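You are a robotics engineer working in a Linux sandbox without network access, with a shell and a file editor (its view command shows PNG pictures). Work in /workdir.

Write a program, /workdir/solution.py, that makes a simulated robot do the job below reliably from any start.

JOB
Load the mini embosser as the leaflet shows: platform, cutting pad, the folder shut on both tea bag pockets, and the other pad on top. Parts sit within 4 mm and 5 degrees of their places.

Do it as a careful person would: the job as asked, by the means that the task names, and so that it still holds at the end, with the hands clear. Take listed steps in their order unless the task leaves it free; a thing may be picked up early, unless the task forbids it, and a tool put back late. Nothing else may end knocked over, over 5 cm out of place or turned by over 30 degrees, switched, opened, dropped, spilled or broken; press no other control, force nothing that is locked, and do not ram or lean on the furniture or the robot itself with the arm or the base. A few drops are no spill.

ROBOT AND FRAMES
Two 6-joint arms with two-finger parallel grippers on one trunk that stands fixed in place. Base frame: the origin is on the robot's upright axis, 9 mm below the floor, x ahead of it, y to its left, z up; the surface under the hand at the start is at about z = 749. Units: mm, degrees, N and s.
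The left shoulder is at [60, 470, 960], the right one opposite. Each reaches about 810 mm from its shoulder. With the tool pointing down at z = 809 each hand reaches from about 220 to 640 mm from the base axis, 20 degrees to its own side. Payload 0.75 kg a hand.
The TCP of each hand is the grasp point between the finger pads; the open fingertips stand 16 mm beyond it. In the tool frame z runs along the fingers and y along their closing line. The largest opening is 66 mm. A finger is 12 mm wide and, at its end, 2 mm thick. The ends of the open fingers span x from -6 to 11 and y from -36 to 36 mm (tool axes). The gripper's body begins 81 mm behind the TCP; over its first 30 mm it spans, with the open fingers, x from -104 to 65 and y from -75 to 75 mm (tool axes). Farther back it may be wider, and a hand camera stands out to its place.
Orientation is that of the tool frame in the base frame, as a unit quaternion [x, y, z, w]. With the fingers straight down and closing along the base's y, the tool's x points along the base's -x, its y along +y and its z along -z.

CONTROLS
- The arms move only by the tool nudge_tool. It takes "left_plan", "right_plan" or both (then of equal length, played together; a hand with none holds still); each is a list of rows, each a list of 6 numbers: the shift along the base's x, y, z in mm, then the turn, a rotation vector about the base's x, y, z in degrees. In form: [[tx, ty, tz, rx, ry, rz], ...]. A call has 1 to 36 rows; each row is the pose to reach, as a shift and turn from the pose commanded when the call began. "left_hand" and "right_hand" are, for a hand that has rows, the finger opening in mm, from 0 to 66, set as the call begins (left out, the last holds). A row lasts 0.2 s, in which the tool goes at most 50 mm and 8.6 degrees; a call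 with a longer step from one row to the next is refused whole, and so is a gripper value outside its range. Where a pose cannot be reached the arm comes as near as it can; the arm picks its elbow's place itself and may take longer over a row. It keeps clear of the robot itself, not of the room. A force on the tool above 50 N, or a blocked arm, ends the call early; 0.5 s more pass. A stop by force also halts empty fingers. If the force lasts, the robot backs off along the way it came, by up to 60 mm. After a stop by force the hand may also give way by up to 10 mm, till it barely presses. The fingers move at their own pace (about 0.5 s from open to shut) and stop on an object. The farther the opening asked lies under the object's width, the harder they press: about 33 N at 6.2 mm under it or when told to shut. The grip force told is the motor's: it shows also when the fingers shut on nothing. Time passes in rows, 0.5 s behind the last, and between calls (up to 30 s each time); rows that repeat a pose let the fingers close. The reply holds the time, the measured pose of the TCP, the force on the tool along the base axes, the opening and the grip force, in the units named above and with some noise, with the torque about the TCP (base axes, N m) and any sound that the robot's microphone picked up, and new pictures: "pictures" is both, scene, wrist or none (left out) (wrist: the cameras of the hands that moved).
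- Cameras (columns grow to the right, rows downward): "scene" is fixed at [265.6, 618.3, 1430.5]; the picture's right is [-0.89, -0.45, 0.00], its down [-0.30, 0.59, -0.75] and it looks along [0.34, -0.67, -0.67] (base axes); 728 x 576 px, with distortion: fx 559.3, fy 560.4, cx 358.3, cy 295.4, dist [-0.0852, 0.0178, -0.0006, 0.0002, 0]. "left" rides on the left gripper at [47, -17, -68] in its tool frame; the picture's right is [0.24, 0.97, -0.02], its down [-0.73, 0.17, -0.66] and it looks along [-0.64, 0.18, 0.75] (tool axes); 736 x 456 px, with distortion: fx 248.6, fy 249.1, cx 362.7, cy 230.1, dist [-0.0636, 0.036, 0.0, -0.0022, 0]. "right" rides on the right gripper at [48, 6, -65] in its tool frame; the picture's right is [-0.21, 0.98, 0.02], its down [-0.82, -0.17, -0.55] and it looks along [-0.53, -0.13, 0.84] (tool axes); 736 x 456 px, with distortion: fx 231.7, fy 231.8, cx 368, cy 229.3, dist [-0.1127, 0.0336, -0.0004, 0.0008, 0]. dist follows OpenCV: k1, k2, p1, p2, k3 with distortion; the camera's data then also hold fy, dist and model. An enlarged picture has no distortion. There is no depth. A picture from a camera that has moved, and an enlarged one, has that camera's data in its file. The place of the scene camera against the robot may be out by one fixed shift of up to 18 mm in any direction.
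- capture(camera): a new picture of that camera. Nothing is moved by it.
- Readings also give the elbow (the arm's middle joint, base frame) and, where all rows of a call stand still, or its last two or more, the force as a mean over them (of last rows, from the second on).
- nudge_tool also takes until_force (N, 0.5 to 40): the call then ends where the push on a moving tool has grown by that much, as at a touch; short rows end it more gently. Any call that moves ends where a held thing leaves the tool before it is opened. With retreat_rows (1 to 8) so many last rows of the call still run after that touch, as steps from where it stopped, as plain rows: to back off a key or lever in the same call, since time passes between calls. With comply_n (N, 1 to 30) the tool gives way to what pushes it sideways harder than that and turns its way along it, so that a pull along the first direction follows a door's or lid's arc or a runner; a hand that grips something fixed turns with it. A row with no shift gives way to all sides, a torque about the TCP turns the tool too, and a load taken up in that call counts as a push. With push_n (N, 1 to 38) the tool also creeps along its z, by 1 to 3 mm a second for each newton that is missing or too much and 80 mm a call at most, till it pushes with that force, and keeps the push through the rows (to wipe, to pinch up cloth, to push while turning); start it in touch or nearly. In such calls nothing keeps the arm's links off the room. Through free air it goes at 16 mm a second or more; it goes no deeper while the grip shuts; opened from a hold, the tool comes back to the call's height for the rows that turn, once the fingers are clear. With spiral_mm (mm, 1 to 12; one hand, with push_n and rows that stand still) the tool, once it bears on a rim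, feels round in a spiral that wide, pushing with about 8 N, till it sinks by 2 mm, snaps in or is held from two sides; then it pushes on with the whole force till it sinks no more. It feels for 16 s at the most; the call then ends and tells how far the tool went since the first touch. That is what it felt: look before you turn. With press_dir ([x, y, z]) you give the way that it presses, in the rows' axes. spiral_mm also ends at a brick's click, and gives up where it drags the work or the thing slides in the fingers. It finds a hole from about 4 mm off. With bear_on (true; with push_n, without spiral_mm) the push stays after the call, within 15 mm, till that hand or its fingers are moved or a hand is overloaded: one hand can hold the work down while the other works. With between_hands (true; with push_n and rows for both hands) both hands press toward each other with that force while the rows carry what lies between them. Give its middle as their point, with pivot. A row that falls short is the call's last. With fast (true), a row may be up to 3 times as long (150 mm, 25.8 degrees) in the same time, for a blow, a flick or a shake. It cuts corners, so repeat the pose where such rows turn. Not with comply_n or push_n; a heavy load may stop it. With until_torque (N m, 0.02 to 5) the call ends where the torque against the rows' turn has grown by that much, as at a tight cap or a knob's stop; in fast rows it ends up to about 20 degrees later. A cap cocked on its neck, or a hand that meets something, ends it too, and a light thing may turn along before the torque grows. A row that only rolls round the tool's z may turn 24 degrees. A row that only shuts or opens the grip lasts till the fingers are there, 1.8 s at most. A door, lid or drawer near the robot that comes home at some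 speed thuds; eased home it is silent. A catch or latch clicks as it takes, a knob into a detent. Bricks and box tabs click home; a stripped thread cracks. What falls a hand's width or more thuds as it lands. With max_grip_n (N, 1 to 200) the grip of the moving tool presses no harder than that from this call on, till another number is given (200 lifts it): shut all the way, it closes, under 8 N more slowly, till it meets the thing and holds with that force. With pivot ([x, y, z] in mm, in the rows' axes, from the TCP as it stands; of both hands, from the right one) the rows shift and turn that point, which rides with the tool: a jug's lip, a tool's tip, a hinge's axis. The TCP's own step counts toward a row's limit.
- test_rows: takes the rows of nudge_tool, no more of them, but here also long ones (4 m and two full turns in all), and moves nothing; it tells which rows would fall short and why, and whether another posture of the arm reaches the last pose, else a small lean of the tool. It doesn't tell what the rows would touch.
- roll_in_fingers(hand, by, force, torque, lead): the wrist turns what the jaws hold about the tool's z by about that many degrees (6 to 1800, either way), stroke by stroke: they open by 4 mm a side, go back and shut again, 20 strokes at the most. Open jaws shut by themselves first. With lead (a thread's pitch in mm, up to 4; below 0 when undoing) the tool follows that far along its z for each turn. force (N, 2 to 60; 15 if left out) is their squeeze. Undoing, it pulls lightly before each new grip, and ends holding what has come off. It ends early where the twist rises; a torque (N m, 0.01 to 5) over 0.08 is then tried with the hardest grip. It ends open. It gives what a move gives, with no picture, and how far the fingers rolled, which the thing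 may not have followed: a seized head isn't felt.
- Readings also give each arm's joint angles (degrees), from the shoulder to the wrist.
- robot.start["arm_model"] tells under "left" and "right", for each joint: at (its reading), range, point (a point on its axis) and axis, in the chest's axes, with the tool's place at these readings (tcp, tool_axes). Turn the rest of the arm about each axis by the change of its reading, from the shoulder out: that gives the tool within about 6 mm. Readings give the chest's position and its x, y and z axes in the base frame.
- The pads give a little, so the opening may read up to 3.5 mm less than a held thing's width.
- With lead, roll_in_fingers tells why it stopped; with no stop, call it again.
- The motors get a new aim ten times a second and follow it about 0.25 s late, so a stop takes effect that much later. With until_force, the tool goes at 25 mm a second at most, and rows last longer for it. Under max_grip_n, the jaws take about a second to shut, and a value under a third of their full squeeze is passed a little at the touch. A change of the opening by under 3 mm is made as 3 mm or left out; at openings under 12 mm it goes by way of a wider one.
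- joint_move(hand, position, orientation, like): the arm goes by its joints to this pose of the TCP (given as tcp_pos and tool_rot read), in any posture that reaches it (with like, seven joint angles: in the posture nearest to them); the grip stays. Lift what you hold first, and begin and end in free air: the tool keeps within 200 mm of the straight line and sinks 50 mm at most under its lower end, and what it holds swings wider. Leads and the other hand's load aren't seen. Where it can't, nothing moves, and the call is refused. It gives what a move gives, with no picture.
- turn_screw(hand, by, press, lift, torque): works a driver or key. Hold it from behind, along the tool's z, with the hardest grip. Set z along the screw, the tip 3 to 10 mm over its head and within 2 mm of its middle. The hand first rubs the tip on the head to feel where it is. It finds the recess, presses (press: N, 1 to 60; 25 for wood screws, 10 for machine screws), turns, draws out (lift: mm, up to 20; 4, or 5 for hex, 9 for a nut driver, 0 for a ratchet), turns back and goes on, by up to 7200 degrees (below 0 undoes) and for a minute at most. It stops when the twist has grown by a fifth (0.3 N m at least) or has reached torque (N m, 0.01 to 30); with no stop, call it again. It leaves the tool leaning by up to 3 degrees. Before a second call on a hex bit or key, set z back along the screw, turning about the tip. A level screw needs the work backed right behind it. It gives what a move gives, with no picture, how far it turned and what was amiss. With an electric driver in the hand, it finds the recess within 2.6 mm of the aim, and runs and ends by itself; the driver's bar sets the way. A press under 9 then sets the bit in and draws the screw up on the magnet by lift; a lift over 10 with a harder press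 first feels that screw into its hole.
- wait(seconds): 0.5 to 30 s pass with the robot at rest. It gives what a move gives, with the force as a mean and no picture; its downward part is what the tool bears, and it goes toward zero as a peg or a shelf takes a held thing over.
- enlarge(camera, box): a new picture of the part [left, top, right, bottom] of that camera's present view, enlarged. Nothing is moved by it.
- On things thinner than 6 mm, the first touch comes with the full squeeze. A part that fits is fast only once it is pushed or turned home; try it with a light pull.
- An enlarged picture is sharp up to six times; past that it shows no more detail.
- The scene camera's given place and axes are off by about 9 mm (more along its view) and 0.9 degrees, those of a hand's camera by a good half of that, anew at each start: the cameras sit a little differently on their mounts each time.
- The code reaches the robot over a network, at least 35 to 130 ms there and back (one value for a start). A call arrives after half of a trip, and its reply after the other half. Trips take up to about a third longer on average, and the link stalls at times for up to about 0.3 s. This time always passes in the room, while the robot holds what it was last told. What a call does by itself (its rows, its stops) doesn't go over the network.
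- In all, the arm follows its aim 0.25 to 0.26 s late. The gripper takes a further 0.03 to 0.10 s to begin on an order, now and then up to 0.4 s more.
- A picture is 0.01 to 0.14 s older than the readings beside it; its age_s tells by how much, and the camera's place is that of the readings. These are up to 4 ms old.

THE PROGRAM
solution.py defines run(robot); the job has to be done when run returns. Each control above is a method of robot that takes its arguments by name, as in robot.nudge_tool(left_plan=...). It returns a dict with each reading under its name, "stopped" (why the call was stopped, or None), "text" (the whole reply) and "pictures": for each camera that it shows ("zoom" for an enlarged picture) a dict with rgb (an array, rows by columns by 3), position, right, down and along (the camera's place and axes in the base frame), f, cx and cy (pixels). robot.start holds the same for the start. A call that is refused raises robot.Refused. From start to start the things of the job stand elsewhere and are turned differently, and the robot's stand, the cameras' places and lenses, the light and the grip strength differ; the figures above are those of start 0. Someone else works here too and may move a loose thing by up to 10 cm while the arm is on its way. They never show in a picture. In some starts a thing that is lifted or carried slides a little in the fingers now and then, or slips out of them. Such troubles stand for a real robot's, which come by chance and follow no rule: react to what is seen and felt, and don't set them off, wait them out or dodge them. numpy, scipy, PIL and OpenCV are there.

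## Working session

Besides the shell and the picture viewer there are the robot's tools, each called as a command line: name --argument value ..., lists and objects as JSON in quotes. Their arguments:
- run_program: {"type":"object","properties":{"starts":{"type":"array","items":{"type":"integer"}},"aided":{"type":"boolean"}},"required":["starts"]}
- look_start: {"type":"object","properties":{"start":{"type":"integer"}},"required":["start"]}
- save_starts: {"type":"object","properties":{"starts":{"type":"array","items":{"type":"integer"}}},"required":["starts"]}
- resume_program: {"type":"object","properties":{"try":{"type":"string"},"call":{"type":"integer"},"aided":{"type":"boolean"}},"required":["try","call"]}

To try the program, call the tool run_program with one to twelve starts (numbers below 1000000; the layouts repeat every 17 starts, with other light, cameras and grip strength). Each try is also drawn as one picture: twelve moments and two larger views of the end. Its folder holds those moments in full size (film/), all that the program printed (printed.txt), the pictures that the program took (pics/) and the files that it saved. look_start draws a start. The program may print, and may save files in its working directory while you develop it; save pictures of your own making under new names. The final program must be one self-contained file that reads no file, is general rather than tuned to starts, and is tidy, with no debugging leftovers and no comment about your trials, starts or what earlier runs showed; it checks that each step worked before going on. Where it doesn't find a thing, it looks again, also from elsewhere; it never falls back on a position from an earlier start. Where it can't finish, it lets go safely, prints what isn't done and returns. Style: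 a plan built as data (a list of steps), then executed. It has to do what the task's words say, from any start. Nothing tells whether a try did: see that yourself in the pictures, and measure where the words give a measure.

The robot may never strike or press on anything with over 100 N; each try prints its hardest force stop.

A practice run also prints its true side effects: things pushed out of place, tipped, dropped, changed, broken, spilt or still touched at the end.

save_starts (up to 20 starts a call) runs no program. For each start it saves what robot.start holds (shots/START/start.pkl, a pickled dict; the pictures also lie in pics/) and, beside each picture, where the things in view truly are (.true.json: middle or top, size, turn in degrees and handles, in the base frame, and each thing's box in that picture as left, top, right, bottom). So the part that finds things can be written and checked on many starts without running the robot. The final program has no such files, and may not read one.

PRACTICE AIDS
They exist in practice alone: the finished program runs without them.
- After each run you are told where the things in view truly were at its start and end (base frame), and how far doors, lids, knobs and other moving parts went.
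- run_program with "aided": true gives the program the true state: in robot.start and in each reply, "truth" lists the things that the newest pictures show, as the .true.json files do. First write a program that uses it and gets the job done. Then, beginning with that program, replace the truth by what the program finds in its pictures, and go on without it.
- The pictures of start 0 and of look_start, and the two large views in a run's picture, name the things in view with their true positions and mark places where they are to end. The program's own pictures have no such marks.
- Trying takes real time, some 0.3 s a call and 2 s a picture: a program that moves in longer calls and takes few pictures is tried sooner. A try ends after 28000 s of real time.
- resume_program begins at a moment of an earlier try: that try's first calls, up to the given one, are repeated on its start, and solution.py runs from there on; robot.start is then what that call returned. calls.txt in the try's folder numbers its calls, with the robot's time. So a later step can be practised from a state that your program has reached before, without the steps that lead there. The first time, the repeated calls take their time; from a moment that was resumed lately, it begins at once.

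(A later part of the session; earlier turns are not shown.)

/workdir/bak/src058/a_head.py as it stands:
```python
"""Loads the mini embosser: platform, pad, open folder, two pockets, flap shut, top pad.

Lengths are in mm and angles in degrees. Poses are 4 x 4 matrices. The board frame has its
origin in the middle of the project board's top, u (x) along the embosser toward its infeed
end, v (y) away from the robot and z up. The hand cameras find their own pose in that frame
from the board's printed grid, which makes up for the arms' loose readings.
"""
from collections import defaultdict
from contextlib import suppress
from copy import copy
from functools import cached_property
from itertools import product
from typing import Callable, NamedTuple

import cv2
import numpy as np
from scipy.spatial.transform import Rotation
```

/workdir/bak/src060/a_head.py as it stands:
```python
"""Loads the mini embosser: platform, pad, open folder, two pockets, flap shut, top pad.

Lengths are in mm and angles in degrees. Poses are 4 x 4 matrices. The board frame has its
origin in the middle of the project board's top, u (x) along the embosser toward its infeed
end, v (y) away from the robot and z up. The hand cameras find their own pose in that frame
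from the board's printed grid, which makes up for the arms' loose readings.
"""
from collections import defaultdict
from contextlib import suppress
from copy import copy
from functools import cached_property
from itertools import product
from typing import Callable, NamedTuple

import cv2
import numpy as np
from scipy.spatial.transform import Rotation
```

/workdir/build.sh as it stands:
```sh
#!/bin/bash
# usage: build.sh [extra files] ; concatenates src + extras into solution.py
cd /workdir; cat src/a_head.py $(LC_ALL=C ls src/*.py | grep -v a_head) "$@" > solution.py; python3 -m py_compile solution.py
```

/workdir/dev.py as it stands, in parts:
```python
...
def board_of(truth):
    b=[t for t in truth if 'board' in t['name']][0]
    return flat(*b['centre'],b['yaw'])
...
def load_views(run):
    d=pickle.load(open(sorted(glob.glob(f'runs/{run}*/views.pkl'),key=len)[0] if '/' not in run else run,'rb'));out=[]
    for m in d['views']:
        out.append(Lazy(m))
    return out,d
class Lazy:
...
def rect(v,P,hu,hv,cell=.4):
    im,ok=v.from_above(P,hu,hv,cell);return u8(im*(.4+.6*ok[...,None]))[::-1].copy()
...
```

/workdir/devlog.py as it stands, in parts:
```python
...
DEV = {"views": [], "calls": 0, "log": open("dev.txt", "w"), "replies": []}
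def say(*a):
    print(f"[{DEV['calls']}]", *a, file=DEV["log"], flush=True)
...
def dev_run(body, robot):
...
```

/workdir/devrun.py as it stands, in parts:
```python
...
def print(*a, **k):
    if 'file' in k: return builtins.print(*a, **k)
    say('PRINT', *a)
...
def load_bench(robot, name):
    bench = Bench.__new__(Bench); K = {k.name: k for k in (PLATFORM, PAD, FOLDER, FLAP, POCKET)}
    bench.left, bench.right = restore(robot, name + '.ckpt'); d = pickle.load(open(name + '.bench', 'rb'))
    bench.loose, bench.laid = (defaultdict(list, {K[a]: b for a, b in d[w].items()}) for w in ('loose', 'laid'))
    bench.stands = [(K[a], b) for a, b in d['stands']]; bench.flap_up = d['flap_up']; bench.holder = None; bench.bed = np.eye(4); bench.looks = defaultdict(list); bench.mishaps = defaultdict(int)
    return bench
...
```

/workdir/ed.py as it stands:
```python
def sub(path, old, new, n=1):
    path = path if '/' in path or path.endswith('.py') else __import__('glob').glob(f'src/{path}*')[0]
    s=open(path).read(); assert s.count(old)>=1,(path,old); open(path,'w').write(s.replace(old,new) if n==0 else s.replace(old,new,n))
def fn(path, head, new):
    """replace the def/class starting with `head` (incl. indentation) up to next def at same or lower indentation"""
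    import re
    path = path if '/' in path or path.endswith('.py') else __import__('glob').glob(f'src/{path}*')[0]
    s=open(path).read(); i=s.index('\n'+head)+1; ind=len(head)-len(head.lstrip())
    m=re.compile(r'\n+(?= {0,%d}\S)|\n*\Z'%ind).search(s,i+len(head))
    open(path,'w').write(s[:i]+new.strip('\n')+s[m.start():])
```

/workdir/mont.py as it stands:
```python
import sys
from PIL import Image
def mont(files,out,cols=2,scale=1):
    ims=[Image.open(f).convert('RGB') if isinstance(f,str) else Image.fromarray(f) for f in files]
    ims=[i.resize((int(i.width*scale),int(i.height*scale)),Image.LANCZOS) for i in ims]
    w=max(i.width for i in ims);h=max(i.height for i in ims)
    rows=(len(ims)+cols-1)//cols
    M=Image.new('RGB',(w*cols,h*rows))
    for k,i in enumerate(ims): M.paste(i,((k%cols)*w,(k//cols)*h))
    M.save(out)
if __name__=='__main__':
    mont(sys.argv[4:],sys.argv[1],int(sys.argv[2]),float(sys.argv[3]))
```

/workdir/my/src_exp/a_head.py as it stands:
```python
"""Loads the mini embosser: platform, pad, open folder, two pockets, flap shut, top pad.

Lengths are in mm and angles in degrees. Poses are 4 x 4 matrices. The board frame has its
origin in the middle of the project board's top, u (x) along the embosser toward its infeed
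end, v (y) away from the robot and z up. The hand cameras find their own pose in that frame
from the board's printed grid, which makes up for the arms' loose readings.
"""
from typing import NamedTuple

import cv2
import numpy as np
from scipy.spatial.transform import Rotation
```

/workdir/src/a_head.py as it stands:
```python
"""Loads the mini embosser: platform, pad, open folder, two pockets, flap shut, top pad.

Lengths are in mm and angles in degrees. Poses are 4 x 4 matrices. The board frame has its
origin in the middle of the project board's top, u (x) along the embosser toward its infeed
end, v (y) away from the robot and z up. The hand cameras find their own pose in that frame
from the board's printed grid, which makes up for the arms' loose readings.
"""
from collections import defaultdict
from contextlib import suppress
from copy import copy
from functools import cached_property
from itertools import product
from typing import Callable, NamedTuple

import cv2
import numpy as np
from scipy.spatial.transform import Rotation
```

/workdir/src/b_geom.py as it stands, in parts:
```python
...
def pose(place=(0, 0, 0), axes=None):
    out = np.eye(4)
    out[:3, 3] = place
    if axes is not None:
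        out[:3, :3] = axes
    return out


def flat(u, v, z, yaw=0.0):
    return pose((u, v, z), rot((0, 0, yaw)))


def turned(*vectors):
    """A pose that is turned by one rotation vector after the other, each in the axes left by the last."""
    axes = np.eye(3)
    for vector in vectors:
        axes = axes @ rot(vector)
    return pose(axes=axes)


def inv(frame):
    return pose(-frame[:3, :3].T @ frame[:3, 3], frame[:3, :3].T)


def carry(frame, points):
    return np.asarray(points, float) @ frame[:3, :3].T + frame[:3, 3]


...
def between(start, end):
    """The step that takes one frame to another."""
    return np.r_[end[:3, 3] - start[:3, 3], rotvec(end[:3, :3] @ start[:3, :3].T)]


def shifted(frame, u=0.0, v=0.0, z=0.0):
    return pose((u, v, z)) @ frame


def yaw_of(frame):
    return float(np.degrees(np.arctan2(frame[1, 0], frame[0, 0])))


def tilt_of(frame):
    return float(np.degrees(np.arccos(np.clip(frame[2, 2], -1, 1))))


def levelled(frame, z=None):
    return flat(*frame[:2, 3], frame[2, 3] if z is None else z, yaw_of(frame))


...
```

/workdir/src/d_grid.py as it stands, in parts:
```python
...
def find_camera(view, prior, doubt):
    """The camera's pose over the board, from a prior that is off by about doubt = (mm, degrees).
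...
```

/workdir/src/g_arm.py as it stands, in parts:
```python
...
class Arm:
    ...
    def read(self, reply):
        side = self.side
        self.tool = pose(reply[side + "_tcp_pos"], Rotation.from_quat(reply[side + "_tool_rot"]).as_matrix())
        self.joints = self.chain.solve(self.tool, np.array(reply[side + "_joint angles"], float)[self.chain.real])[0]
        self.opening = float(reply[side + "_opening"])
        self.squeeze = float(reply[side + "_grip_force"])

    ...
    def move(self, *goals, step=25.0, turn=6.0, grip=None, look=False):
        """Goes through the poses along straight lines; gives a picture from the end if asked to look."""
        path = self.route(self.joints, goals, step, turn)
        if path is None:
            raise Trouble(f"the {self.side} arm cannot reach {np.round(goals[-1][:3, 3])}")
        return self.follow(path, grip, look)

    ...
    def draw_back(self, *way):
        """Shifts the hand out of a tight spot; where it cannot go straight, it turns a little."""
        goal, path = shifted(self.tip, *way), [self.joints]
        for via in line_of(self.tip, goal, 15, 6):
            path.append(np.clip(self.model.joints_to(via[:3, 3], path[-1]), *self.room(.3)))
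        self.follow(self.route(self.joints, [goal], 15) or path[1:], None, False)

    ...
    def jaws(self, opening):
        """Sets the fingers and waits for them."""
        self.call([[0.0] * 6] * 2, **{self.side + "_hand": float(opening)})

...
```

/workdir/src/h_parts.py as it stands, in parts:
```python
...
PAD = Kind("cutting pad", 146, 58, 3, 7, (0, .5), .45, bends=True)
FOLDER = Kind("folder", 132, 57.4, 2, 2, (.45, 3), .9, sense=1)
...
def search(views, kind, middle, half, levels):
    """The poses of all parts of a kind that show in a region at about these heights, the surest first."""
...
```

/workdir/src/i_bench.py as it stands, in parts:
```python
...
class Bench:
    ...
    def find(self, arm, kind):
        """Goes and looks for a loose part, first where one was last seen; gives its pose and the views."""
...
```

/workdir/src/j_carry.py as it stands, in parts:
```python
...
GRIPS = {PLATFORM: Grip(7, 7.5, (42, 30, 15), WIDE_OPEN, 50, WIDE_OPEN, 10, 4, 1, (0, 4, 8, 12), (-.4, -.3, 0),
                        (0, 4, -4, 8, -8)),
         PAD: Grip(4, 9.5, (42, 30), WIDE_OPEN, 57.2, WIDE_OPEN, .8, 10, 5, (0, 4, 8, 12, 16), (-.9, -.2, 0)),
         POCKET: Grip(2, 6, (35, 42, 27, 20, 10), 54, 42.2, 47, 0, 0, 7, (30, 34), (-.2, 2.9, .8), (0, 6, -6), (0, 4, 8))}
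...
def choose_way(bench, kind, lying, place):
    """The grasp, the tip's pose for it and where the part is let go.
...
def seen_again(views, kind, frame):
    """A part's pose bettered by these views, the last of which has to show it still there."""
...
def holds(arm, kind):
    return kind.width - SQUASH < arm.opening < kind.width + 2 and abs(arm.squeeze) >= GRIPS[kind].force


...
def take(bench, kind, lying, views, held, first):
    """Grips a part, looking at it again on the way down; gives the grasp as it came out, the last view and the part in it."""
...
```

```bash
cd /workdir && cat > t_sc.py <<'E'
from dev import *
import os,re
# folder pose as the scoop sees it, over all aided runs
def cases():
    out=pickle.load(open('my/sc.pkl','rb')) if os.path.exists('my/sc.pkl') else {}
    for p in sorted(glob.glob('runs/04[1-9]*/views.pkl')+glob.glob('runs/0[5-9]*/views.pkl')):
        run=p.split('/')[1]
        if run in out: continue
        out[run]=None;V,d=load_views(p)
        if not d['start'].get('truth') or d['start']['t']>0: continue
        L=[v for v in V if v.side=='left' and v.call>25]
        i=[i for i,v in enumerate(L) if 20<v.m['opening']<28]
        if not i: continue
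        ls=L[:i[0]+1];t=[t for t in ls[-1].m['truth'] if 'embossing folder' in t['name']]
        if not t: continue
        B=inv(board_of(d['start']['truth']));t=t[0]
        T=flat(*carry(B,t['centre']),t['yaw']-yaw_of(inv(B)))@turned((-t['tilt'],0,0))@pose((0,.7,1))
        out[run]=dict(views=[l.m for l in ls],T=T)
    pickle.dump(out,open('my/sc.pkl','wb'));return {k:v for k,v in out.items() if v}
C=cases()
def err(T,f): return (between(T,f)).round(0).astype(int)
if __name__=='__main__':
  for run,c in C.items():
    T=c['T']
    if sys.argv[1]=='tipped' and tilt_of(T)<5: continue
    if sys.argv[1]=='level' and (tilt_of(T)>5 or run<'055'): continue
    vs=[Lazy(m)() for m in c['views']]
    fr=search(vs[:-1],FOLDER,T[:2,3],(110,110),(2,12))
    if not fr: print(run,'none',len(vs));continue
    try: g=err(T,seen_again(list(vs),FOLDER,fr[0]))
    except Trouble: g='GONE'
    print(run,len(vs),int(tilt_of(T)),err(T,fr[0]),g)
E
python3 t_sc.py tipped
```

```text
041_start4 2 23 [-1  1  0  3 -3 -1] [-1  1  0  3 -3 -1]
041_start6 2 25 [0 1 0 3 1 0] [-2 -1  1  3  1  0]
043_start11 2 23 [ 1 -1  0 -1 -3  0] [ 0  0  0 -1 -3  0]
044_start15 2 21 [ 1 -1  0 -1 -5  0] [ 0 -1  0  0 -6  0]
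054_start32 2 21 [ 0 -1  0 -1 -6  0] [ 0 -1  0 -1 -6  0]
054_start41 3 25 [ 0  0  0  4 -1  0] [-2 -1  2  4 -1  1]
055_start32 4 21 [  0   2  -9 -20  -5   1] GONE
058_start51 3 25 [ 0 -2  0  4 -1  1] [-1 -3  2  4 -1  1]
059_start57 2 25 [-1  0 -2  0 -3 -1] [ 0  0  0 -1  0  0]
060_start65 2 21 [-1  1  0 -1 -6  0] [-1  1  1 -1 -6  0]
060_start68 8 25 [ 0 -2  0  2 -1  1] [ 2 -1 -2  2 -1  1]
060_start75 2 25 [ 0 -1  1 -2  0  0] [ 0 -1  1 -1  0  0]
```

```bash
cd /workdir && for x in 041_start4:29 041_start6:21 043_start11:30 044_start15:31 054_start31:29 054_start32:25 054_start41:33 055_start32:42 058_start51:34 059_start57:33 060_start65:33 060_start68:30 060_start75:30; do r=${x%:*}; echo $x $(grep -m3 "took\|slid\|PRINT\|!!" runs/$r/dev.txt | cut -c1-28 | tr '\n' ' '); done; python3 - <<'E'
import pickle,sys
from dev import *
for run,c0 in (('060_start65',33),('054_start31',29),('060_start75',30),('054_start32',25)):
  d=pickle.load(open(f'runs/{run}/views.pkl','rb'));B=inv(board_of(d['start']['truth']));print(run)
  for c,n,r in d['replies']:
    if c0-3<=c<=c0+1:
      print('  ',c,n[:5],r.get('t'),r.get('right_opening'),*['%s%s t%s'%(t['name'].split()[-1][:3],carry(B,t['centre']).round().astype(int),t.get('tilt')) for t in r['truth'] if 'g folder' in t['name'] or 'platf' in t['name']])
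E
```

```text
041_start4:29 [32] took platform [288.8 12 [54] PRINT a cutting pad on [67] PRINT a cutting pad on
041_start6:21 [30] took platform [174.5 9 [48] took platform [255. 7 [78] took cutting pad [220.
043_start11:30 [30] took platform [220.3 8 [53] took platform [255.2 7 [70] took platform [11.7 75.
044_start15:31 [31] took platform [277. 14 [53] took cutting pad [219.8 [122] took pocket [ 40.7 -1
054_start31:29 [29] took platform [242.9 11 [31] !! None ['heard: thud, [49] took platform [255.5 8
054_start32:25 [29] slid [37] slid [46] slid
054_start41:33 [33] took platform [227. 8 [56] took platform [254.9 8 [80] took cutting pad [220.5
055_start32:42 [46] slid [55] slid [63] slid
058_start51:34 [34] took platform [287.4 9 [51] took platform [254.2 8 [71] took cutting pad [219.9
059_start57:33 [33] took platform [227.9 8 [50] took platform [254.6 8 [71] took cutting pad [220.
060_start65:33 [33] took platform [243. 11 [54] took platform [255.2 7 [77] took cutting pad [220.
060_start68:30 [30] took platform [287.6 9 [48] took platform [254.6 8 [73] took cutting pad [220.3
060_start75:30 [30] took platform [227.1 8 [50] took platform [254.7 8 [75] took cutting pad [220.2
060_start65
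   30 nudge 111.3 65.9 pla[243 111   7] t0 fol[-229 -119   13] t0
   31 nudge 112.3 65.9 pla[243 111   7] t0 fol[-229 -119   13] t0
   32 nudge 113.3 65.9 pla[243 111   7] t0 fol[-229 -119   13] t0
   33 nudge 114.5 57.3 pla[243 111   7] t0 fol[-229 -121   23] t21
   34 nudge 116.0 57.3 pla[242 110  23] t0 fol[-229 -121   23] t21
054_start31
   26 nudge 109.1 66.0 pla[243 111   7] t0 fol[-229 -119   13] t0
   27 captu None None pla[243 111   7] t0 fol[-229 -119   13] t0
   28 nudge 110.7 66.0 pla[243 111   7] t0 fol[-229 -119   13] t0
   29 nudge 112.4 57.4 pla[242 112   7] t0 fol[-226 -155   10] t21
   30 nudge 114.2 57.4 pla[242 111  22] t0 fol[-236 -284 -234] t107
060_start75
   27 captu None None pla[227  89   7] t0 fol[-231 -114   14] t0
   28 nudge 111.6 66.0 pla[227  89   7] t0 fol[-231 -114   14] t0
   29 nudge 112.6 66.0 pla[227  89   7] t0 fol[-231 -114   14] t0
   30 nudge 114.3 57.1 pla[227  90   7] t0 fol[-230 -120   25] t25
   31 nudge 116.0 57.1 pla[229  86  20] t1 fol[-230 -120   25] t25
054_start32
   22 nudge 95.2 65.9 pla[278 148   7] t0 fol[-233 -118   13] t0
   23 nudge 100.0 12.1 pla[278 148   7] t0 fol[-233 -118   13] t0
   24 nudge 101.6 12.1 pla[278 148   7] t0 fol[-233 -118   13] t0
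   25 nudge 103.0 12.1 pla[278 149   7] t0 fol[-233 -120   23] t21
   26 nudge 106.9 12.1 pla[274 143   7] t0 fol[-233 -120   23] t21
```

```bash
cd /workdir && cat > t_st.py <<'E'
from dev import *
ims=[]
for run in ('060_start65','060_start66','060_start67','060_start70','060_start73','060_start78'):
    V,d=load_views(run);L=[v for v in V if v.side=='left']
    v=L[1]() if run!='060_start65' else [l for l in L if l.call>=108][0]()
    im=rect(v,pose((-230,-100,12)),110,110,.8)
    for u in range(-330,-130,20):
        x=int((u+340)/.8);cv2.line(im,(x,0),(x,6 if (u+330)%100 else 14),(255,0,0),1)
    for w in range(-200,1,20):
        y=int((10-w)/.8);cv2.line(im,(0,y),(6 if w%100 else 14,y),(255,0,0),1)
    ims.append(im)
mont(ims,'my/a.png',3,1.2)
E
python3 t_st.py
```

```text
(no output)
```

View /workdir/my/a.png

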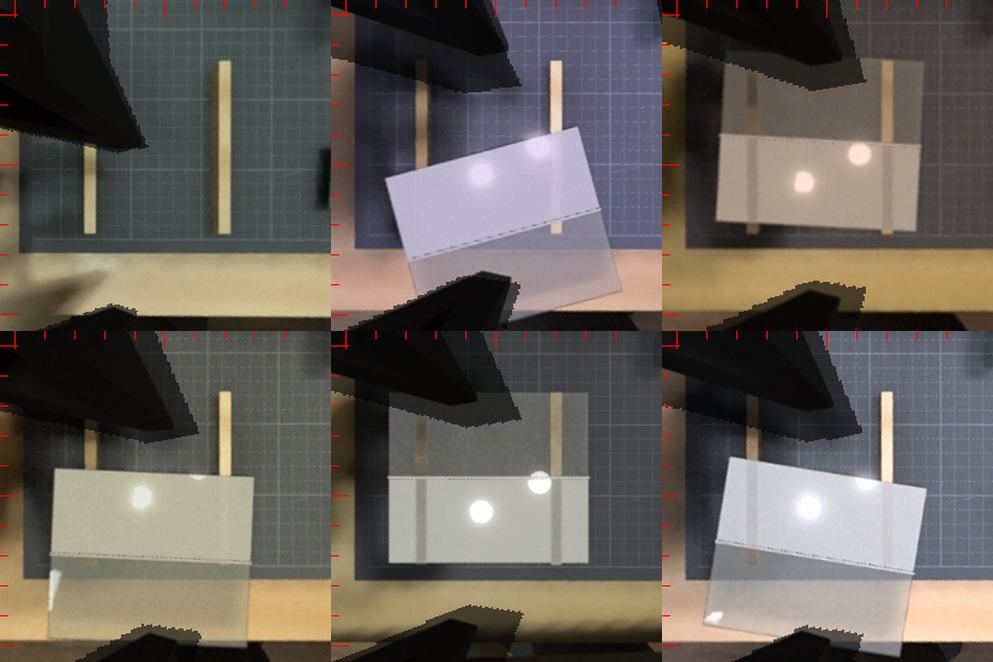

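```bash
cd /workdir && cat src/f_calib.py | sed -n 1,85p; grep -n "def find_camera" -A32 src/d_grid.py
```

```text
class Calibration:
    """Learns where the fingertips truly are over the board for given joint readings.

    Its numbers: a correction of the board's pose (6), the joints' zero errors (6), a correction
    of the camera's mount (6).
    """

    SPREAD = np.array([100, 100, 15, .4, .4, 10] + [2, .5, .5, 4.5, 2, 2.5] + [5, 4, 6, .4, .4, .4], float)

    def __init__(self, chain, board, mount):
        self.chain, self.board, self.told_mount = chain, board, mount
        self.numbers = np.zeros(18)
        self.covariance = np.diag(self.SPREAD ** 2)
        self.sightings = []
        self.finger_sightings = []

    @property
    def mount(self):
        """The camera in the tip frame."""
        return moved(self.told_mount, self.numbers[12:])

    @property
    def base(self):
        """The robot's base in the board frame."""
        return inv(moved(self.board, self.numbers[:6]))

    def tip(self, joints):
        return self.base @ self.chain.forward(joints + self.numbers[6:12]) @ pose(TIP)

    def joints_for(self, tip, near):
        zero = self.numbers[6:12]
        joints, miss = self.chain.solve(inv(self.base) @ tip @ inv(pose(TIP)), near + zero)
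        return joints - zero, miss

    def joints_to(self, place, near):
        """The joints that bring the tips to a place with the least change; the hand may turn a little."""
        joints, scale = near, np.array([1, 1, 1, .5, .5, .5])
        goal = inv(self.base) @ pose(place, self.tip(near)[:3, :3]) @ inv(pose(TIP))
        for _ in range(4):
            tool, slope = self.chain.jacobian(joints + self.numbers[6:12])
            miss, slope = between(tool, goal) * scale, slope * scale[:, None]
            joints = joints + np.linalg.solve(slope.T @ slope + .02 * np.eye(6), slope.T @ miss - .02 * (joints - near))
        return joints

    def camera(self, joints):
        """The camera's pose in the board frame, and its step for each of the numbers."""
        tool, points, axes = self.chain.links(joints + self.numbers[6:12])
        camera = tool @ pose(TIP) @ self.mount
        eye, turn = camera[:3, 3], self.base[:3, :3]
        slope = np.zeros((6, 18))
        slope[:3, :3] = slope[3:, 3:6] = -np.eye(3)
        slope[:3, 3:6] = -np.radians(np.cross(np.eye(3), eye - self.board[:3, 3] - self.numbers[:3])).T
        slope[:, 6:12] = np.c_[np.radians(np.cross(axes, eye - points)), axes].T
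        slope[:3, 12:15] = slope[3:, 15:] = tool[:3, :3]
        return self.base @ camera, np.vstack([turn @ slope[:3], turn @ slope[3:]])

    def doubt(self, joints):
        """How far the camera's predicted pose may be off, as (mm, degrees)."""
        slope = self.camera(joints)[1]
        spread = np.sqrt(np.diag(slope @ self.covariance @ slope.T))
        return spread[:3].max() + .3, spread[3:].max() + .1

    def add(self, joints, camera, information):
        floor = np.diag(np.repeat([.2, .07], 3) ** 2)
        weight = np.linalg.inv(np.linalg.inv(information + 1e-4 * np.eye(6)) + floor)
        self.sightings.append((joints, camera, weight))
        self.refit()

    def shift_board(self, shift):
        """Takes all that was learnt over to the board's new frame."""
        self.numbers[:6] = between(self.board, inv(shift @ self.base))
        self.sightings = [(joints, shift @ camera, weight / 2) for joints, camera, weight in self.sightings]

    def refit(self):
        for limit in (1e4, 300, 30, 12) if len(self.sightings) < 12 else (30, 12):
            information = np.diag(self.SPREAD ** -2)
            pull = -self.numbers / self.SPREAD ** 2
            terms = [(np.eye(18)[12:], between(self.mount, mount), weight) for mount, weight in self.finger_sightings]
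            for joints, camera, weight in self.sightings:
                predicted, slope = self.camera(joints)
                terms.append((slope, between(predicted, camera), weight))
            for slope, miss, weight in terms:
                weight = weight / (1 + miss @ weight @ miss / limit)
                information += slope.T @ weight @ slope
172:def find_camera(view, prior, doubt):
173-    """The camera's pose over the board, from a prior that is off by about doubt = (mm, degrees).
174-
175-    Gives the pose and its information matrix, or None where the picture leaves it open.
176-    """
177-    lines, focal, frame = thin_lines(view), view.focal[0], prior
178-    if len(lines[0]) < 60:
179-        return None
180-    if doubt[0] + 3 * doubt[1] > 2.5:
181-        frame = lock_on_grid(lines, prior, focal, doubt)
182-        if frame is None:
183-            return None
184-        span = int(min(3 * doubt[0] / GRID_CELL + 2, 22))
185-        steps = np.mgrid[-span:span + 1, -span:span + 1, 0:1].reshape(3, -1).T
186-        bold = bold_votes(lines, frame, focal)
187-        off = norm(frame[:2, 3] - steps[:, :2] * GRID_CELL - prior[:2, 3]) / (doubt[0] + 1)
188-        score = (landmark_votes(view, frame, steps * GRID_CELL) - off ** 2
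189-                 + 12 * (bold[0, steps[:, 0] % 5] + bold[1, steps[:, 1] % 5]))
190-        second, best = np.argsort(score)[-2:]
191-        if score[best] < max(score[second] + 6, 10):
192-            return None
193-        frame = shifted(frame, *(-steps[best] * GRID_CELL))
194-    frame, information, support = grid_polish(lines, frame, focal, 1, (3, 1))
195-    return (frame, information) if support.min() > 40 else None
196-
```

```bash
cd /workdir && cat > t_fb.py <<'E'
from dev import *
import re
for run in sorted(sum((glob.glob(f'runs/{r}_*') for r in sys.argv[1:]),[])):
    V,d=load_views(run+'/views.pkl');B=inv(board_of(d['start']['truth']));out=[]
    marks=[int(m) for m in re.findall(r'\[(\d+)\] checkpoint step[1357]',open(run+'/dev.txt').read())]
    for l in V:
        if l.call in marks:
            v=l();f=find_camera(v,v.frame,(15,3))
            if f is None: out.append('none');continue
            s=levelled(f[0]@inv(v.frame),0);p=carry(s,(15,75,0))[:2]-(15,75)
            out.append('(%.1f %.1f %.1f)'%(*p,yaw_of(s)))
    print(run[14:],*out,'true',(B@board_of(v.truth))[:2,3].round())
E
python3 t_fb.py 059 060
```

```text
53 (-0.2 0.1 0.1) (0.3 -0.2 -0.1) (0.0 0.0 0.0) (-0.1 0.2 -0.1) true [0. 0.]
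54 (-0.2 0.2 0.1) (0.0 0.3 -0.0) (0.0 0.2 -0.0) (0.3 0.2 -0.1) true [0. 0.]
55 (0.1 0.4 -0.1) (0.4 0.0 -0.1) (0.1 -0.1 -0.0) (-0.1 -0.1 -0.0) true [0. 0.]
56 (-0.1 0.1 0.0) (0.0 -0.1 0.0) (-0.1 0.2 0.0) (0.0 0.3 -0.0) true [ 0. -1.]
57 (0.1 0.2 -0.0) (-0.2 0.1 0.0) (0.3 0.1 0.0) (0.0 0.3 -0.1) true [0. 0.]
58 (-0.2 0.1 -0.0) (-0.6 -0.1 -0.0) (-0.5 0.0 0.1) (-0.3 0.1 0.1) true [1. 0.]
59 (-0.2 -0.2 -0.1) (-0.7 0.1 -0.2) (-0.2 -0.0 -0.1) (-0.4 0.0 -0.1) true [ 1. -0.]
60 (-0.0 0.4 0.0) (-0.1 -0.2 0.0) (-0.1 0.0 -0.0) (-0.0 0.2 0.0) true [0. 0.]
61 (0.1 0.1 -0.0) (0.3 0.3 -0.0) (0.4 -0.3 -0.1) (0.4 -0.0 -0.0) true [0. 0.]
62 (0.2 0.0 -0.0) (-0.2 0.1 -0.1) (-0.0 0.1 0.0) (-0.1 -0.0 0.1) true [ 0. -1.]
63 (-0.0 0.1 -0.1) (0.1 0.1 0.1) (-0.3 0.2 -0.0) (-0.0 0.5 -0.1) true [0. 0.]
64 (0.4 0.0 -0.1) (-0.1 0.0 0.1) (-0.2 0.2 -0.0) (0.0 0.2 -0.0) true [0. 0.]
65 (-0.1 0.4 0.1) true [0. 0.]
66 (-0.0 -0.0 -0.0) (-1.6 -0.3 -0.1) (-0.7 0.2 -0.2) (-0.5 0.1 -0.1) true [ 2. -0.]
67 (0.1 -0.1 0.0) (-0.1 -0.1 0.0) (0.2 0.2 0.0) (-0.0 -0.0 0.1) true [0. 0.]
68 (0.0 0.3 -0.0) (-0.1 0.2 0.1) (0.3 0.3 -0.1) (-0.0 0.1 -0.1) true [0. 0.]
69 (-0.2 0.2 -0.0) (-0.0 0.2 -0.0) (0.2 -0.2 -0.1) (0.1 0.2 -0.1) true [0. 0.]
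70 (-0.4 0.3 0.0) (-0.1 0.0 -0.0) (0.1 -0.1 0.1) (-0.1 0.2 0.1) true [0. 0.]
71 (-0.3 -0.0 -0.0) (0.0 0.3 0.0) (0.3 0.2 0.1) (0.1 0.2 0.1) true [0. 0.]
72 (0.5 0.3 0.1) (-0.1 -0.1 0.0) (0.4 0.1 -0.0) (-0.0 0.5 -0.0) true [0. 0.]
73 (0.2 0.3 0.0) (0.0 -0.1 -0.0) (0.1 0.3 -0.1) (0.3 -0.1 0.0) true [0. 0.]
74 (0.2 0.0 -0.0) (0.1 0.1 0.0) (-0.2 0.3 -0.1) (0.1 0.2 0.0) true [0. 0.]
75 (-0.2 0.2 -0.1) (0.3 0.1 -0.1) (-0.0 0.4 -0.0) (0.3 0.2 -0.0) true [0. 0.]
78 (0.2 -0.0 0.0) (-0.2 0.4 -0.1) none (0.3 0.2 -0.1) true [0. 0.]
```

```bash
cd /workdir && cat > t_ps.py <<'E'
import glob,re,numpy as np
R=[]
for p in sorted(glob.glob('runs/05*/dev.txt')+glob.glob('runs/06*/dev.txt')):
    L=open(p).read().split('\n')
    for i,l in enumerate(L):
        m=re.match(r'\[(\d+)\] took cutting pad \[(.*?)\] (\S+) t(\d+) TRUE\[(.*?)\] (\S+) t(\d+).*open (\S+) (\S+) held \[(.*?)\]',l)
        if not m: continue
        e=np.array(m[2].split(),float)
        if e[2]>30: continue
        slip=0
        for k in L[i+1:]:
            if 'CHECK' in k or 'took' in k: break
            if 'left the tool' in k or 'do not hold' in k: slip=int(re.match(r'\[(\d+)',k)[1])-int(m[1]);row=re.search(r'row (\d+)',k);break
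        R.append((slip,float(m[8]),float(m[9]),e[2],float(m[10].split()[2]),float(m[3])-float(m[6]),e[1]-float(m[5].split()[1])))
        if slip: print(p[5:16],m[1],np.round(R[-1],1),row and row[1],'yaw',m[6],'t',m[7])
R=np.array(R);ok=R[R[:,0]==0];print(len(R),len(ok));print(np.percentile(ok,[5,25,50,75,95],axis=0).round(1))
E
python3 t_ps.py
```

```text
054_start34 71 [ 2.  58.   2.4 12.3 -5.   1.1  1.2] None yaw -2.0 t 0
054_start34 277 [ 2.  58.   2.6  7.8 -6.1  0.1 -0.6] 8 yaw 1.0 t 0
054_start34 301 [ 1.  58.   3.  10.7 -7.4  0.8  1.1] 6 yaw 0.0 t 6
054_start38 179 [ 1.  55.6  2.4 11.9 -5.4 -0.1 -0.1] None yaw 1.0 t 3
055_start39 233 [ 1.  55.4  1.8 10.5 -4.7 -1.2 -1.4] None yaw 0.0 t 0
055_start39 254 [ 1.  57.8  3.2 12.1 -5.7 -0.3 -0.7] 5 yaw 0.0 t 1
055_start39 277 [ 1.  57.8  3.2 11.1 -4.8 -0.1 -0.1] 5 yaw 0.0 t 1
055_start45 200 [ 2.  57.7  3.2 11.7 -5.9  0.   2.2] 7 yaw 1.0 t 0
058_start50 189 [ 2.  57.7  2.6 12.  -5.8  0.   0.2] 7 yaw 1.0 t 0
059_start55 54 [ 1.  58.   2.9 11.7 -5.8  0.  -0.8] 7 yaw -1.0 t 0
060_start69 191 [ 2.  57.8  2.1 11.4 -6.1  0.1  0. ] None yaw -1.0 t 0
060_start78 75 [ 1.  57.8  2.6 12.8 -6.8 -0.1  1. ] 5 yaw 1.0 t 0
060_start78 95 [ 1.  57.7  3.1 12.8 -5.7  0.4  0.7] 6 yaw 3.0 t 1
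060_start78 118 [ 1.  57.8  3.  13.  -6.2  0.1  2.5] 4 yaw 3.0 t 1
060_start78 141 [ 1.  57.8  3.1 12.4 -6.4  0.1  0.8] 5 yaw 3.0 t 1
129 114
[[ 0.  55.7  1.9 10.7 -7.1 -0.7 -1.7]
 [ 0.  57.7  2.3 11.6 -6.3 -0.1 -0.8]
 [ 0.  57.8  2.7 11.8 -5.9  0.   0.3]
 [ 0.  57.9  2.9 12.1 -5.5  0.1  1.3]
 [ 0.  58.   3.2 12.6 -4.8  0.9  2.5]]
```

```bash
cd /workdir
cat devlog.py | head -70; cat > my/x.py <<'E'
def exp(robot):
    bench = load_bench(robot, '/workdir/runs/060_start78/step1'); arm = bench.right
    base = GRIPS[PAD]
    V = dict(A=({}, 15), B=(dict(shut=57.6), 15), C=({}, 4), D=(dict(leans=(28,)), 15), F=(dict(depth=11.5), 15), G=(dict(depth=7), 15))
    for name in 'ABCDFG' * 3:
        GRIPS[PAD] = base._replace(**V[name][0])
        try:
            lying, views = bench.find(arm, PAD)
            way = choose_way(bench, PAD, lying, flat(150, -60, 46.7))
            held, seen = take(bench, PAD, lying, views, *way[:2])
            here = arm.tip; o = [(arm.opening, arm.squeeze)]
            try:
                for g in (shifted(here, z=30), shifted(here, -30, 0, 40), shifted(here, z=20)):
                    arm.move(g, step=V[name][1]); o.append((arm.opening, arm.squeeze))
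                ok = holds(arm, PAD)
            except Trouble as t:
                ok = False; o.append((arm.opening, arm.squeeze))
            say('VAR', name, ok, o)
            if ok: arm.move(shifted(flat(220, 3, 12) @ held, z=3), step=6)
        except Trouble as t:
            say('VAR', name, 'trouble', t)
        arm.jaws(66); arm.draw_back(0, 0, 30)
def run(robot):
    DEV['start'] = robot.start
    dev_run(exp, robot)
E
./build.sh devlog.py devrun.py my/x.py
```

```text
# ---- development logging (never part of the final program)
import pickle, traceback, time
np.set_printoptions(precision=2, suppress=True, linewidth=200)
DEV = {"views": [], "calls": 0, "log": open("dev.txt", "w"), "replies": []}
def say(*a):
    print(f"[{DEV['calls']}]", *a, file=DEV["log"], flush=True)
class Logged:
    def __init__(self, robot):
        self._r = robot; self.start = robot.start; self.Refused = robot.Refused
    def __getattr__(self, name):
        f = getattr(self._r, name)
        def call(**k):
            DEV["calls"] += 1
            r = f(**k)
            DEV["last"] = r
            DEV["replies"].append((DEV["calls"], name, {a: b for a, b in r.items() if a not in ("pictures",)}))
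            t = r.get("text", "")
            if r.get("stopped") or "sound" in t or "hear" in t: say("!!", r.get("stopped"), [l for l in t.splitlines() if "sound" in l or "hear" in l])
            return r
        return call
_picture = Arm.picture
def _logged_picture(self, reply):
    v = _picture(self, reply)
    p = reply["pictures"][self.side]
    v.call = DEV["calls"]
    DEV["views"].append(dict(call=DEV["calls"], side=self.side, pic={a: b for a, b in p.items() if a != "rgb"}, frame=v.frame, tip=v.tip,
        joints=v.joints, opening=v.opening, located=v.located, clear=np.packbits(v.clear), truth=reply.get("truth"),
        jpg=cv2.imencode(".png", np.asarray(p["rgb"])[..., :3])[1]))
    return v
Arm.picture = _logged_picture
def dev_run(body, robot):
    t = time.process_time()
    try: body(Logged(robot))
    except Exception:
        say(traceback.format_exc()); print(traceback.format_exc()[-400:])
    finally:
        say("cpu", time.process_time() - t)
        pickle.dump(dict(views=DEV["views"], replies=DEV["replies"], start={a: b for a, b in robot.start.items() if a != "pictures"}), open("views.pkl", "wb"))

def checkpoint(name, *arms):
    out = []
    for a in arms:
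        d = {k: v for k, v in vars(a).items() if k not in ("robot", "chain", "model")}
        out.append((d, vars(a.chain), {k: v for k, v in vars(a.model).items() if k != "chain"}))
    pickle.dump(out, open(name + ".ckpt", "wb")); say("checkpoint", name)
def restore(robot, path):
    arms = []
    for d, c, m in pickle.load(open(path, "rb")):
        a = Arm.__new__(Arm); vars(a).update(d); a.robot = robot
        a.chain = Chain.__new__(Chain); vars(a.chain).update(c)
        a.model = Calibration.__new__(Calibration); vars(a.model).update(m); a.model.chain = a.chain
        arms.append(a)
    return arms
```

resume_program --try "060_start78" --call 66 --aided true

```text
start 78: the program ran to its end; ended at 662 s after 334 calls; force stops 0; side effects: none; picture: runs/061_start78/film.png
truly, at the start (base frame, mm): mini platform middle [619.0, -230.0, 758.0], turned 84.0 degrees; mini cutting pad middle [526.0, -232.0, 763.0], turned -86.0 degrees; mini embossing folder middle [374.0, 210.0, 765.0], turned 86.0 degrees; small tea bag pocket middle [389.0, 52.0, 762.0], turned -80.0 degrees; small tea bag pocket middle [398.0, -62.0, 762.0], turned -88.0 degrees; mini cutting pad middle [423.0, -241.0, 763.0], turned -84.0 degrees; mini folder flap middle [317.0, 215.0, 765.0], turned to 180.0 degrees (shut 0.0, open 180.0); mini crank middle [551.0, 83.0, 818.0], turned to -0.0 degrees (shut 0.0, open 360.0); mini embosser middle [574.0, 55.0, 800.0], turned -85.0 degrees; mini roller middle [572.0, 78.0, 771.0], turned to -0.0 degrees (shut 0.0, open 360.0); grey project board middle [505.0, -13.0, 751.0], turned -85.0 degrees
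truly, at the end (base frame, mm): mini platform middle [581.0, -22.0, 788.0], turned -85.0 degrees; mini cutting pad middle [528.0, -230.0, 763.0], turned -86.0 degrees; mini embossing folder middle [374.0, 210.0, 765.0], turned 86.0 degrees; small tea bag pocket middle [387.0, 119.0, 752.0], turned -120.0 degrees; small tea bag pocket middle [403.0, -27.0, 759.0], turned -112.0 degrees; mini cutting pad middle [528.0, -236.0, 766.0], turned -86.0 degrees; mini folder flap middle [317.0, 215.0, 765.0], turned to 180.0 degrees (shut 0.0, open 180.0); grey project board middle [505.0, -13.0, 751.0], turned -85.0 degrees; mini embosser middle [574.0, 55.0, 800.0], turned -85.0 degrees; mini crank middle [551.0, 83.0, 818.0], turned to -0.5 degrees (shut 0.0, open 360.0); leaflet middle [787.0, 131.0, 872.0], turned -90.0 degrees
truly, parts that move: mini folder flap turns from 0 (shut) to 180 (open) degrees: 180 at the start, 180 to 180 on the way, 180 at the end; mini crank turns from 0 (shut) to 360 (open) degrees: -0 at the start, -0.5 to -0 on the way, -0.5 at the end; mini roller turns from 0 (shut) to 360 (open) degrees: -0 at the start, -0.5 to -0 on the way, -0.5 at the end
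```

```bash
cd /workdir && grep "VAR\|took" runs/061_start78/dev.txt | sed 's/took cutting pad//; s/TRUE.*open//; s/held.*//' | cut -c1-120
```

```text
[18]  [ 220.2 -100.    12.8] 0.9 t0  57.7 2.3 
[19] VAR A False [(57.7, 2.3), (58.1, 0.1)]
[40] VAR B trouble the fingers do not hold the cutting pad
[50]  [219.4 -99.1  12.8] 1.4 t0  57.8 2.3 
[51] VAR C False [(57.8, 2.3), (55.4, 3.0)]
[70]  [222.9 -96.5  12.2] 1.7 t0  55.6 2.6 
[73] VAR D True [(55.6, 2.6), (55.6, 1.8), (55.6, 2.5), (55.6, 2.3)]
[87]  [216.6   6.8  11.2] -9.9 t0  57.8 6.8 
[88] VAR F False [(57.8, 6.8), (56.2, 2.5)]
[98]  [218.4   3.8  12.1] -9.0 t0  58.1 2.2 
[101] VAR G True [(58.1, 2.2), (57.5, 5.4), (57.5, 5.7), (57.5, 6.2)]
[112]  [225.    2.7  14.7] 2.6 t0  58.0 4.1 
[115] VAR A True [(58.0, 4.1), (58.1, 4.5), (58.1, 4.2), (58.1, 4.7)]
[140] VAR B trouble the fingers do not hold the cutting pad
[151]  [214.3   3.   14.2] 1.1 t0  57.8 3.7 
[154] VAR C True [(57.8, 3.7), (57.8, 3.9), (57.8, 3.7), (57.8, 3.8)]
[168]  [219.6   4.5  14.5] 0.2 t0  57.8 3.4 
[171] VAR D True [(57.8, 3.4), (58.0, 3.8), (58.0, 3.9), (58.0, 3.3)]
[185]  [217.5   3.9  14.3] -0.1 t0  58.0 3.6 
[188] VAR F True [(58.0, 3.6), (58.0, 3.5), (58.0, 3.5), (58.0, 3.1)]
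[204]  [220.7   4.4  14.1] -0.3 t0  57.8 4.0 
[207] VAR G True [(57.8, 4.0), (57.8, 3.1), (57.8, 3.3), (57.8, 3.7)]
[220]  [221.1   4.8  14.5] -0.1 t0  58.0 3.1 
[223] VAR A True [(58.0, 3.1), (58.0, 3.5), (58.0, 3.6), (58.0, 3.2)]
[258] VAR B trouble the fingers do not hold the cutting pad
[275]  [219.4   4.5  14.2] 0.5 t0  57.8 5.8 
[278] VAR C True [(57.8, 5.8), (57.8, 6.8), (57.8, 7.3), (57.8, 6.4)]
[295]  [220.5   2.5  14.2] 0.1 t0  57.8 3.6 
[298] VAR D True [(57.8, 3.6), (58.0, 3.7), (58.0, 3.2), (58.0, 2.9)]
[314]  [226.2   5.4  15.1] -0.1 t0  57.8 3.1 
[316] VAR F False [(57.8, 3.1), (57.8, 3.3), (56.8, 0.0)]
[328]  [192.7   3.7  13.2] 0.1 t0  57.8 3.3 
[331] VAR G True [(57.8, 3.3), (57.8, 3.8), (57.8, 3.6), (57.8, 3.3)]
```

```bash
cd /workdir && python3 - <<'E'
from ed import *
sub('my/x.py',"V = dict(A=({}, 15), B=(dict(shut=57.6), 15), C=({}, 4), D=(dict(leans=(28,)), 15), F=(dict(depth=11.5), 15), G=(dict(depth=7), 15))","V = dict(A=({}, 15), B=(dict(along=-6), 15), C=(dict(along=14), 15), D=(dict(leans=(28,)), 15), F=(dict(shut=56.2), 15), G=(dict(depth=6.5), 15))")
sub('my/x.py',"'ABCDFG' * 3","'ABCDFG' * 5")
sub('my/x.py',"ok = holds(arm, PAD)","ok = arm.squeeze > .8")
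sub('my/x.py',"flat(220, 3, 12)","flat(220, -100, 12)")
sub('my/x.py',"shifted(here, -30, 0, 40)","shifted(here, -12, 0, 45)")
E
./build.sh devlog.py devrun.py my/x.py
```

```text
(no output)
```

resume_program --try "060_start78" --call 66 --aided true

```text
start 78: the program ran to its end; ended at 886 s after 485 calls; force stops 0; side effects: none; picture: runs/062_start78/film.png
truly, at the start (base frame, mm): mini platform middle [619.0, -230.0, 758.0], turned 84.0 degrees; mini cutting pad middle [526.0, -232.0, 763.0], turned -86.0 degrees; mini embossing folder middle [374.0, 210.0, 765.0], turned 86.0 degrees; small tea bag pocket middle [389.0, 52.0, 762.0], turned -80.0 degrees; small tea bag pocket middle [398.0, -62.0, 762.0], turned -88.0 degrees; mini cutting pad middle [423.0, -241.0, 763.0], turned -84.0 degrees; mini folder flap middle [317.0, 215.0, 765.0], turned to 180.0 degrees (shut 0.0, open 180.0); mini crank middle [551.0, 83.0, 818.0], turned to -0.0 degrees (shut 0.0, open 360.0); mini embosser middle [574.0, 55.0, 800.0], turned -85.0 degrees; mini roller middle [572.0, 78.0, 771.0], turned to -0.0 degrees (shut 0.0, open 360.0); grey project board middle [505.0, -13.0, 751.0], turned -85.0 degrees
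truly, at the end (base frame, mm): mini platform middle [581.0, -22.0, 788.0], turned -85.0 degrees; mini cutting pad middle [517.0, -232.0, 763.0], turned -96.0 degrees; mini embossing folder middle [374.0, 210.0, 765.0], turned 86.0 degrees; small tea bag pocket middle [381.0, 76.0, 761.0], turned -59.0 degrees; small tea bag pocket middle [394.0, -39.0, 761.0], turned -71.0 degrees; mini cutting pad middle [425.0, -240.0, 763.0], turned -85.0 degrees; mini folder flap middle [317.0, 215.0, 765.0], turned to 180.0 degrees (shut 0.0, open 180.0); grey project board middle [505.0, -13.0, 751.0], turned -85.0 degrees; mini crank middle [551.0, 83.0, 818.0], turned to -0.4 degrees (shut 0.0, open 360.0); mini embosser middle [574.0, 55.0, 800.0], turned -85.0 degrees; leaflet middle [787.0, 131.0, 872.0], turned -90.0 degrees
truly, parts that move: mini folder flap turns from 0 (shut) to 180 (open) degrees: 180 at the start, 180 to 180 on the way, 180 at the end; mini crank turns from 0 (shut) to 360 (open) degrees: -0 at the start, -0.4 to -0 on the way, -0.4 at the end; mini roller turns from 0 (shut) to 360 (open) degrees: -0 at the start, -0 to -0 on the way, -0 at the end
```

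```bash
cd /workdir && grep "VAR" runs/062_start78/dev.txt | sed 's/.*VAR//' | sort -s -k1,1 | cut -c1-120
```

```text
 A True [(57.8, 1.2), (56.6, 2.3), (56.6, 2.5), (56.6, 2.2)]
 A True [(57.7, 3.0), (57.8, 3.3), (57.8, 3.0), (57.8, 3.6)]
 A True [(57.8, 2.9), (57.8, 3.9), (57.8, 3.4), (57.8, 2.8)]
 A True [(57.7, 3.2), (57.8, 3.2), (57.8, 3.2), (57.8, 2.8)]
 A True [(57.7, 3.1), (57.8, 3.2), (57.8, 3.0), (57.8, 2.9)]
 B True [(55.6, 3.0), (55.4, 1.8), (55.4, 2.7), (55.4, 2.6)]
 B True [(57.7, 2.7), (57.8, 3.1), (57.8, 3.2), (57.8, 3.7)]
 B True [(57.7, 2.6), (57.8, 3.7), (57.8, 4.1), (57.8, 3.5)]
 B True [(57.7, 1.9), (57.8, 3.3), (57.8, 3.4), (57.8, 2.6)]
 B True [(57.7, 2.4), (57.8, 3.2), (57.8, 3.9), (57.8, 3.1)]
 C True [(55.7, 2.2), (55.7, 2.6), (55.7, 2.6), (55.7, 2.4)]
 C True [(57.7, 2.3), (57.8, 3.5), (57.8, 3.7), (57.8, 3.6)]
 C True [(57.7, 2.6), (57.8, 3.7), (57.8, 4.0), (57.8, 2.9)]
 C True [(57.7, 2.9), (57.8, 3.3), (57.8, 3.1), (57.8, 3.3)]
 C True [(57.7, 3.1), (57.8, 3.4), (57.8, 3.0), (57.8, 3.4)]
 D True [(55.7, 2.6), (55.6, 1.8), (55.6, 2.5), (55.6, 2.3)]
 D True [(57.7, 3.0), (57.8, 3.5), (57.8, 3.5), (57.8, 3.1)]
 D True [(57.7, 2.6), (57.8, 3.5), (57.8, 3.4), (57.8, 3.3)]
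 D True [(57.8, 2.9), (57.8, 3.3), (57.8, 2.8), (57.8, 3.7)]
 D True [(57.6, 2.6), (57.8, 3.3), (57.8, 3.8), (57.8, 3.2)]
 F True [(55.3, 2.0), (55.3, 2.4), (55.3, 2.0), (55.3, 1.8)]
 F True [(55.4, 2.1), (55.4, 2.4), (55.4, 2.5), (55.4, 2.3)]
 F True [(55.4, 2.5), (55.4, 2.7), (55.4, 1.9), (55.4, 2.0)]
 F True [(56.6, 2.8), (56.6, 2.4), (56.6, 3.0), (56.6, 2.4)]
 F False [(56.4, 1.8), (56.8, 2.7), (56.8, 2.5), (55.9, 0.0)]
 G False [(57.8, 2.9), (57.0, 0.1)]
 G False [(57.8, 2.7), (55.9, 0.1)]
 G False [(57.8, 2.6), (55.9, 0.0)]
 G True [(57.6, 2.9), (57.8, 3.7), (57.8, 2.9), (57.8, 2.7)]
 G True [(57.8, 3.5), (57.8, 2.9), (57.8, 3.3), (57.8, 2.7)]
```

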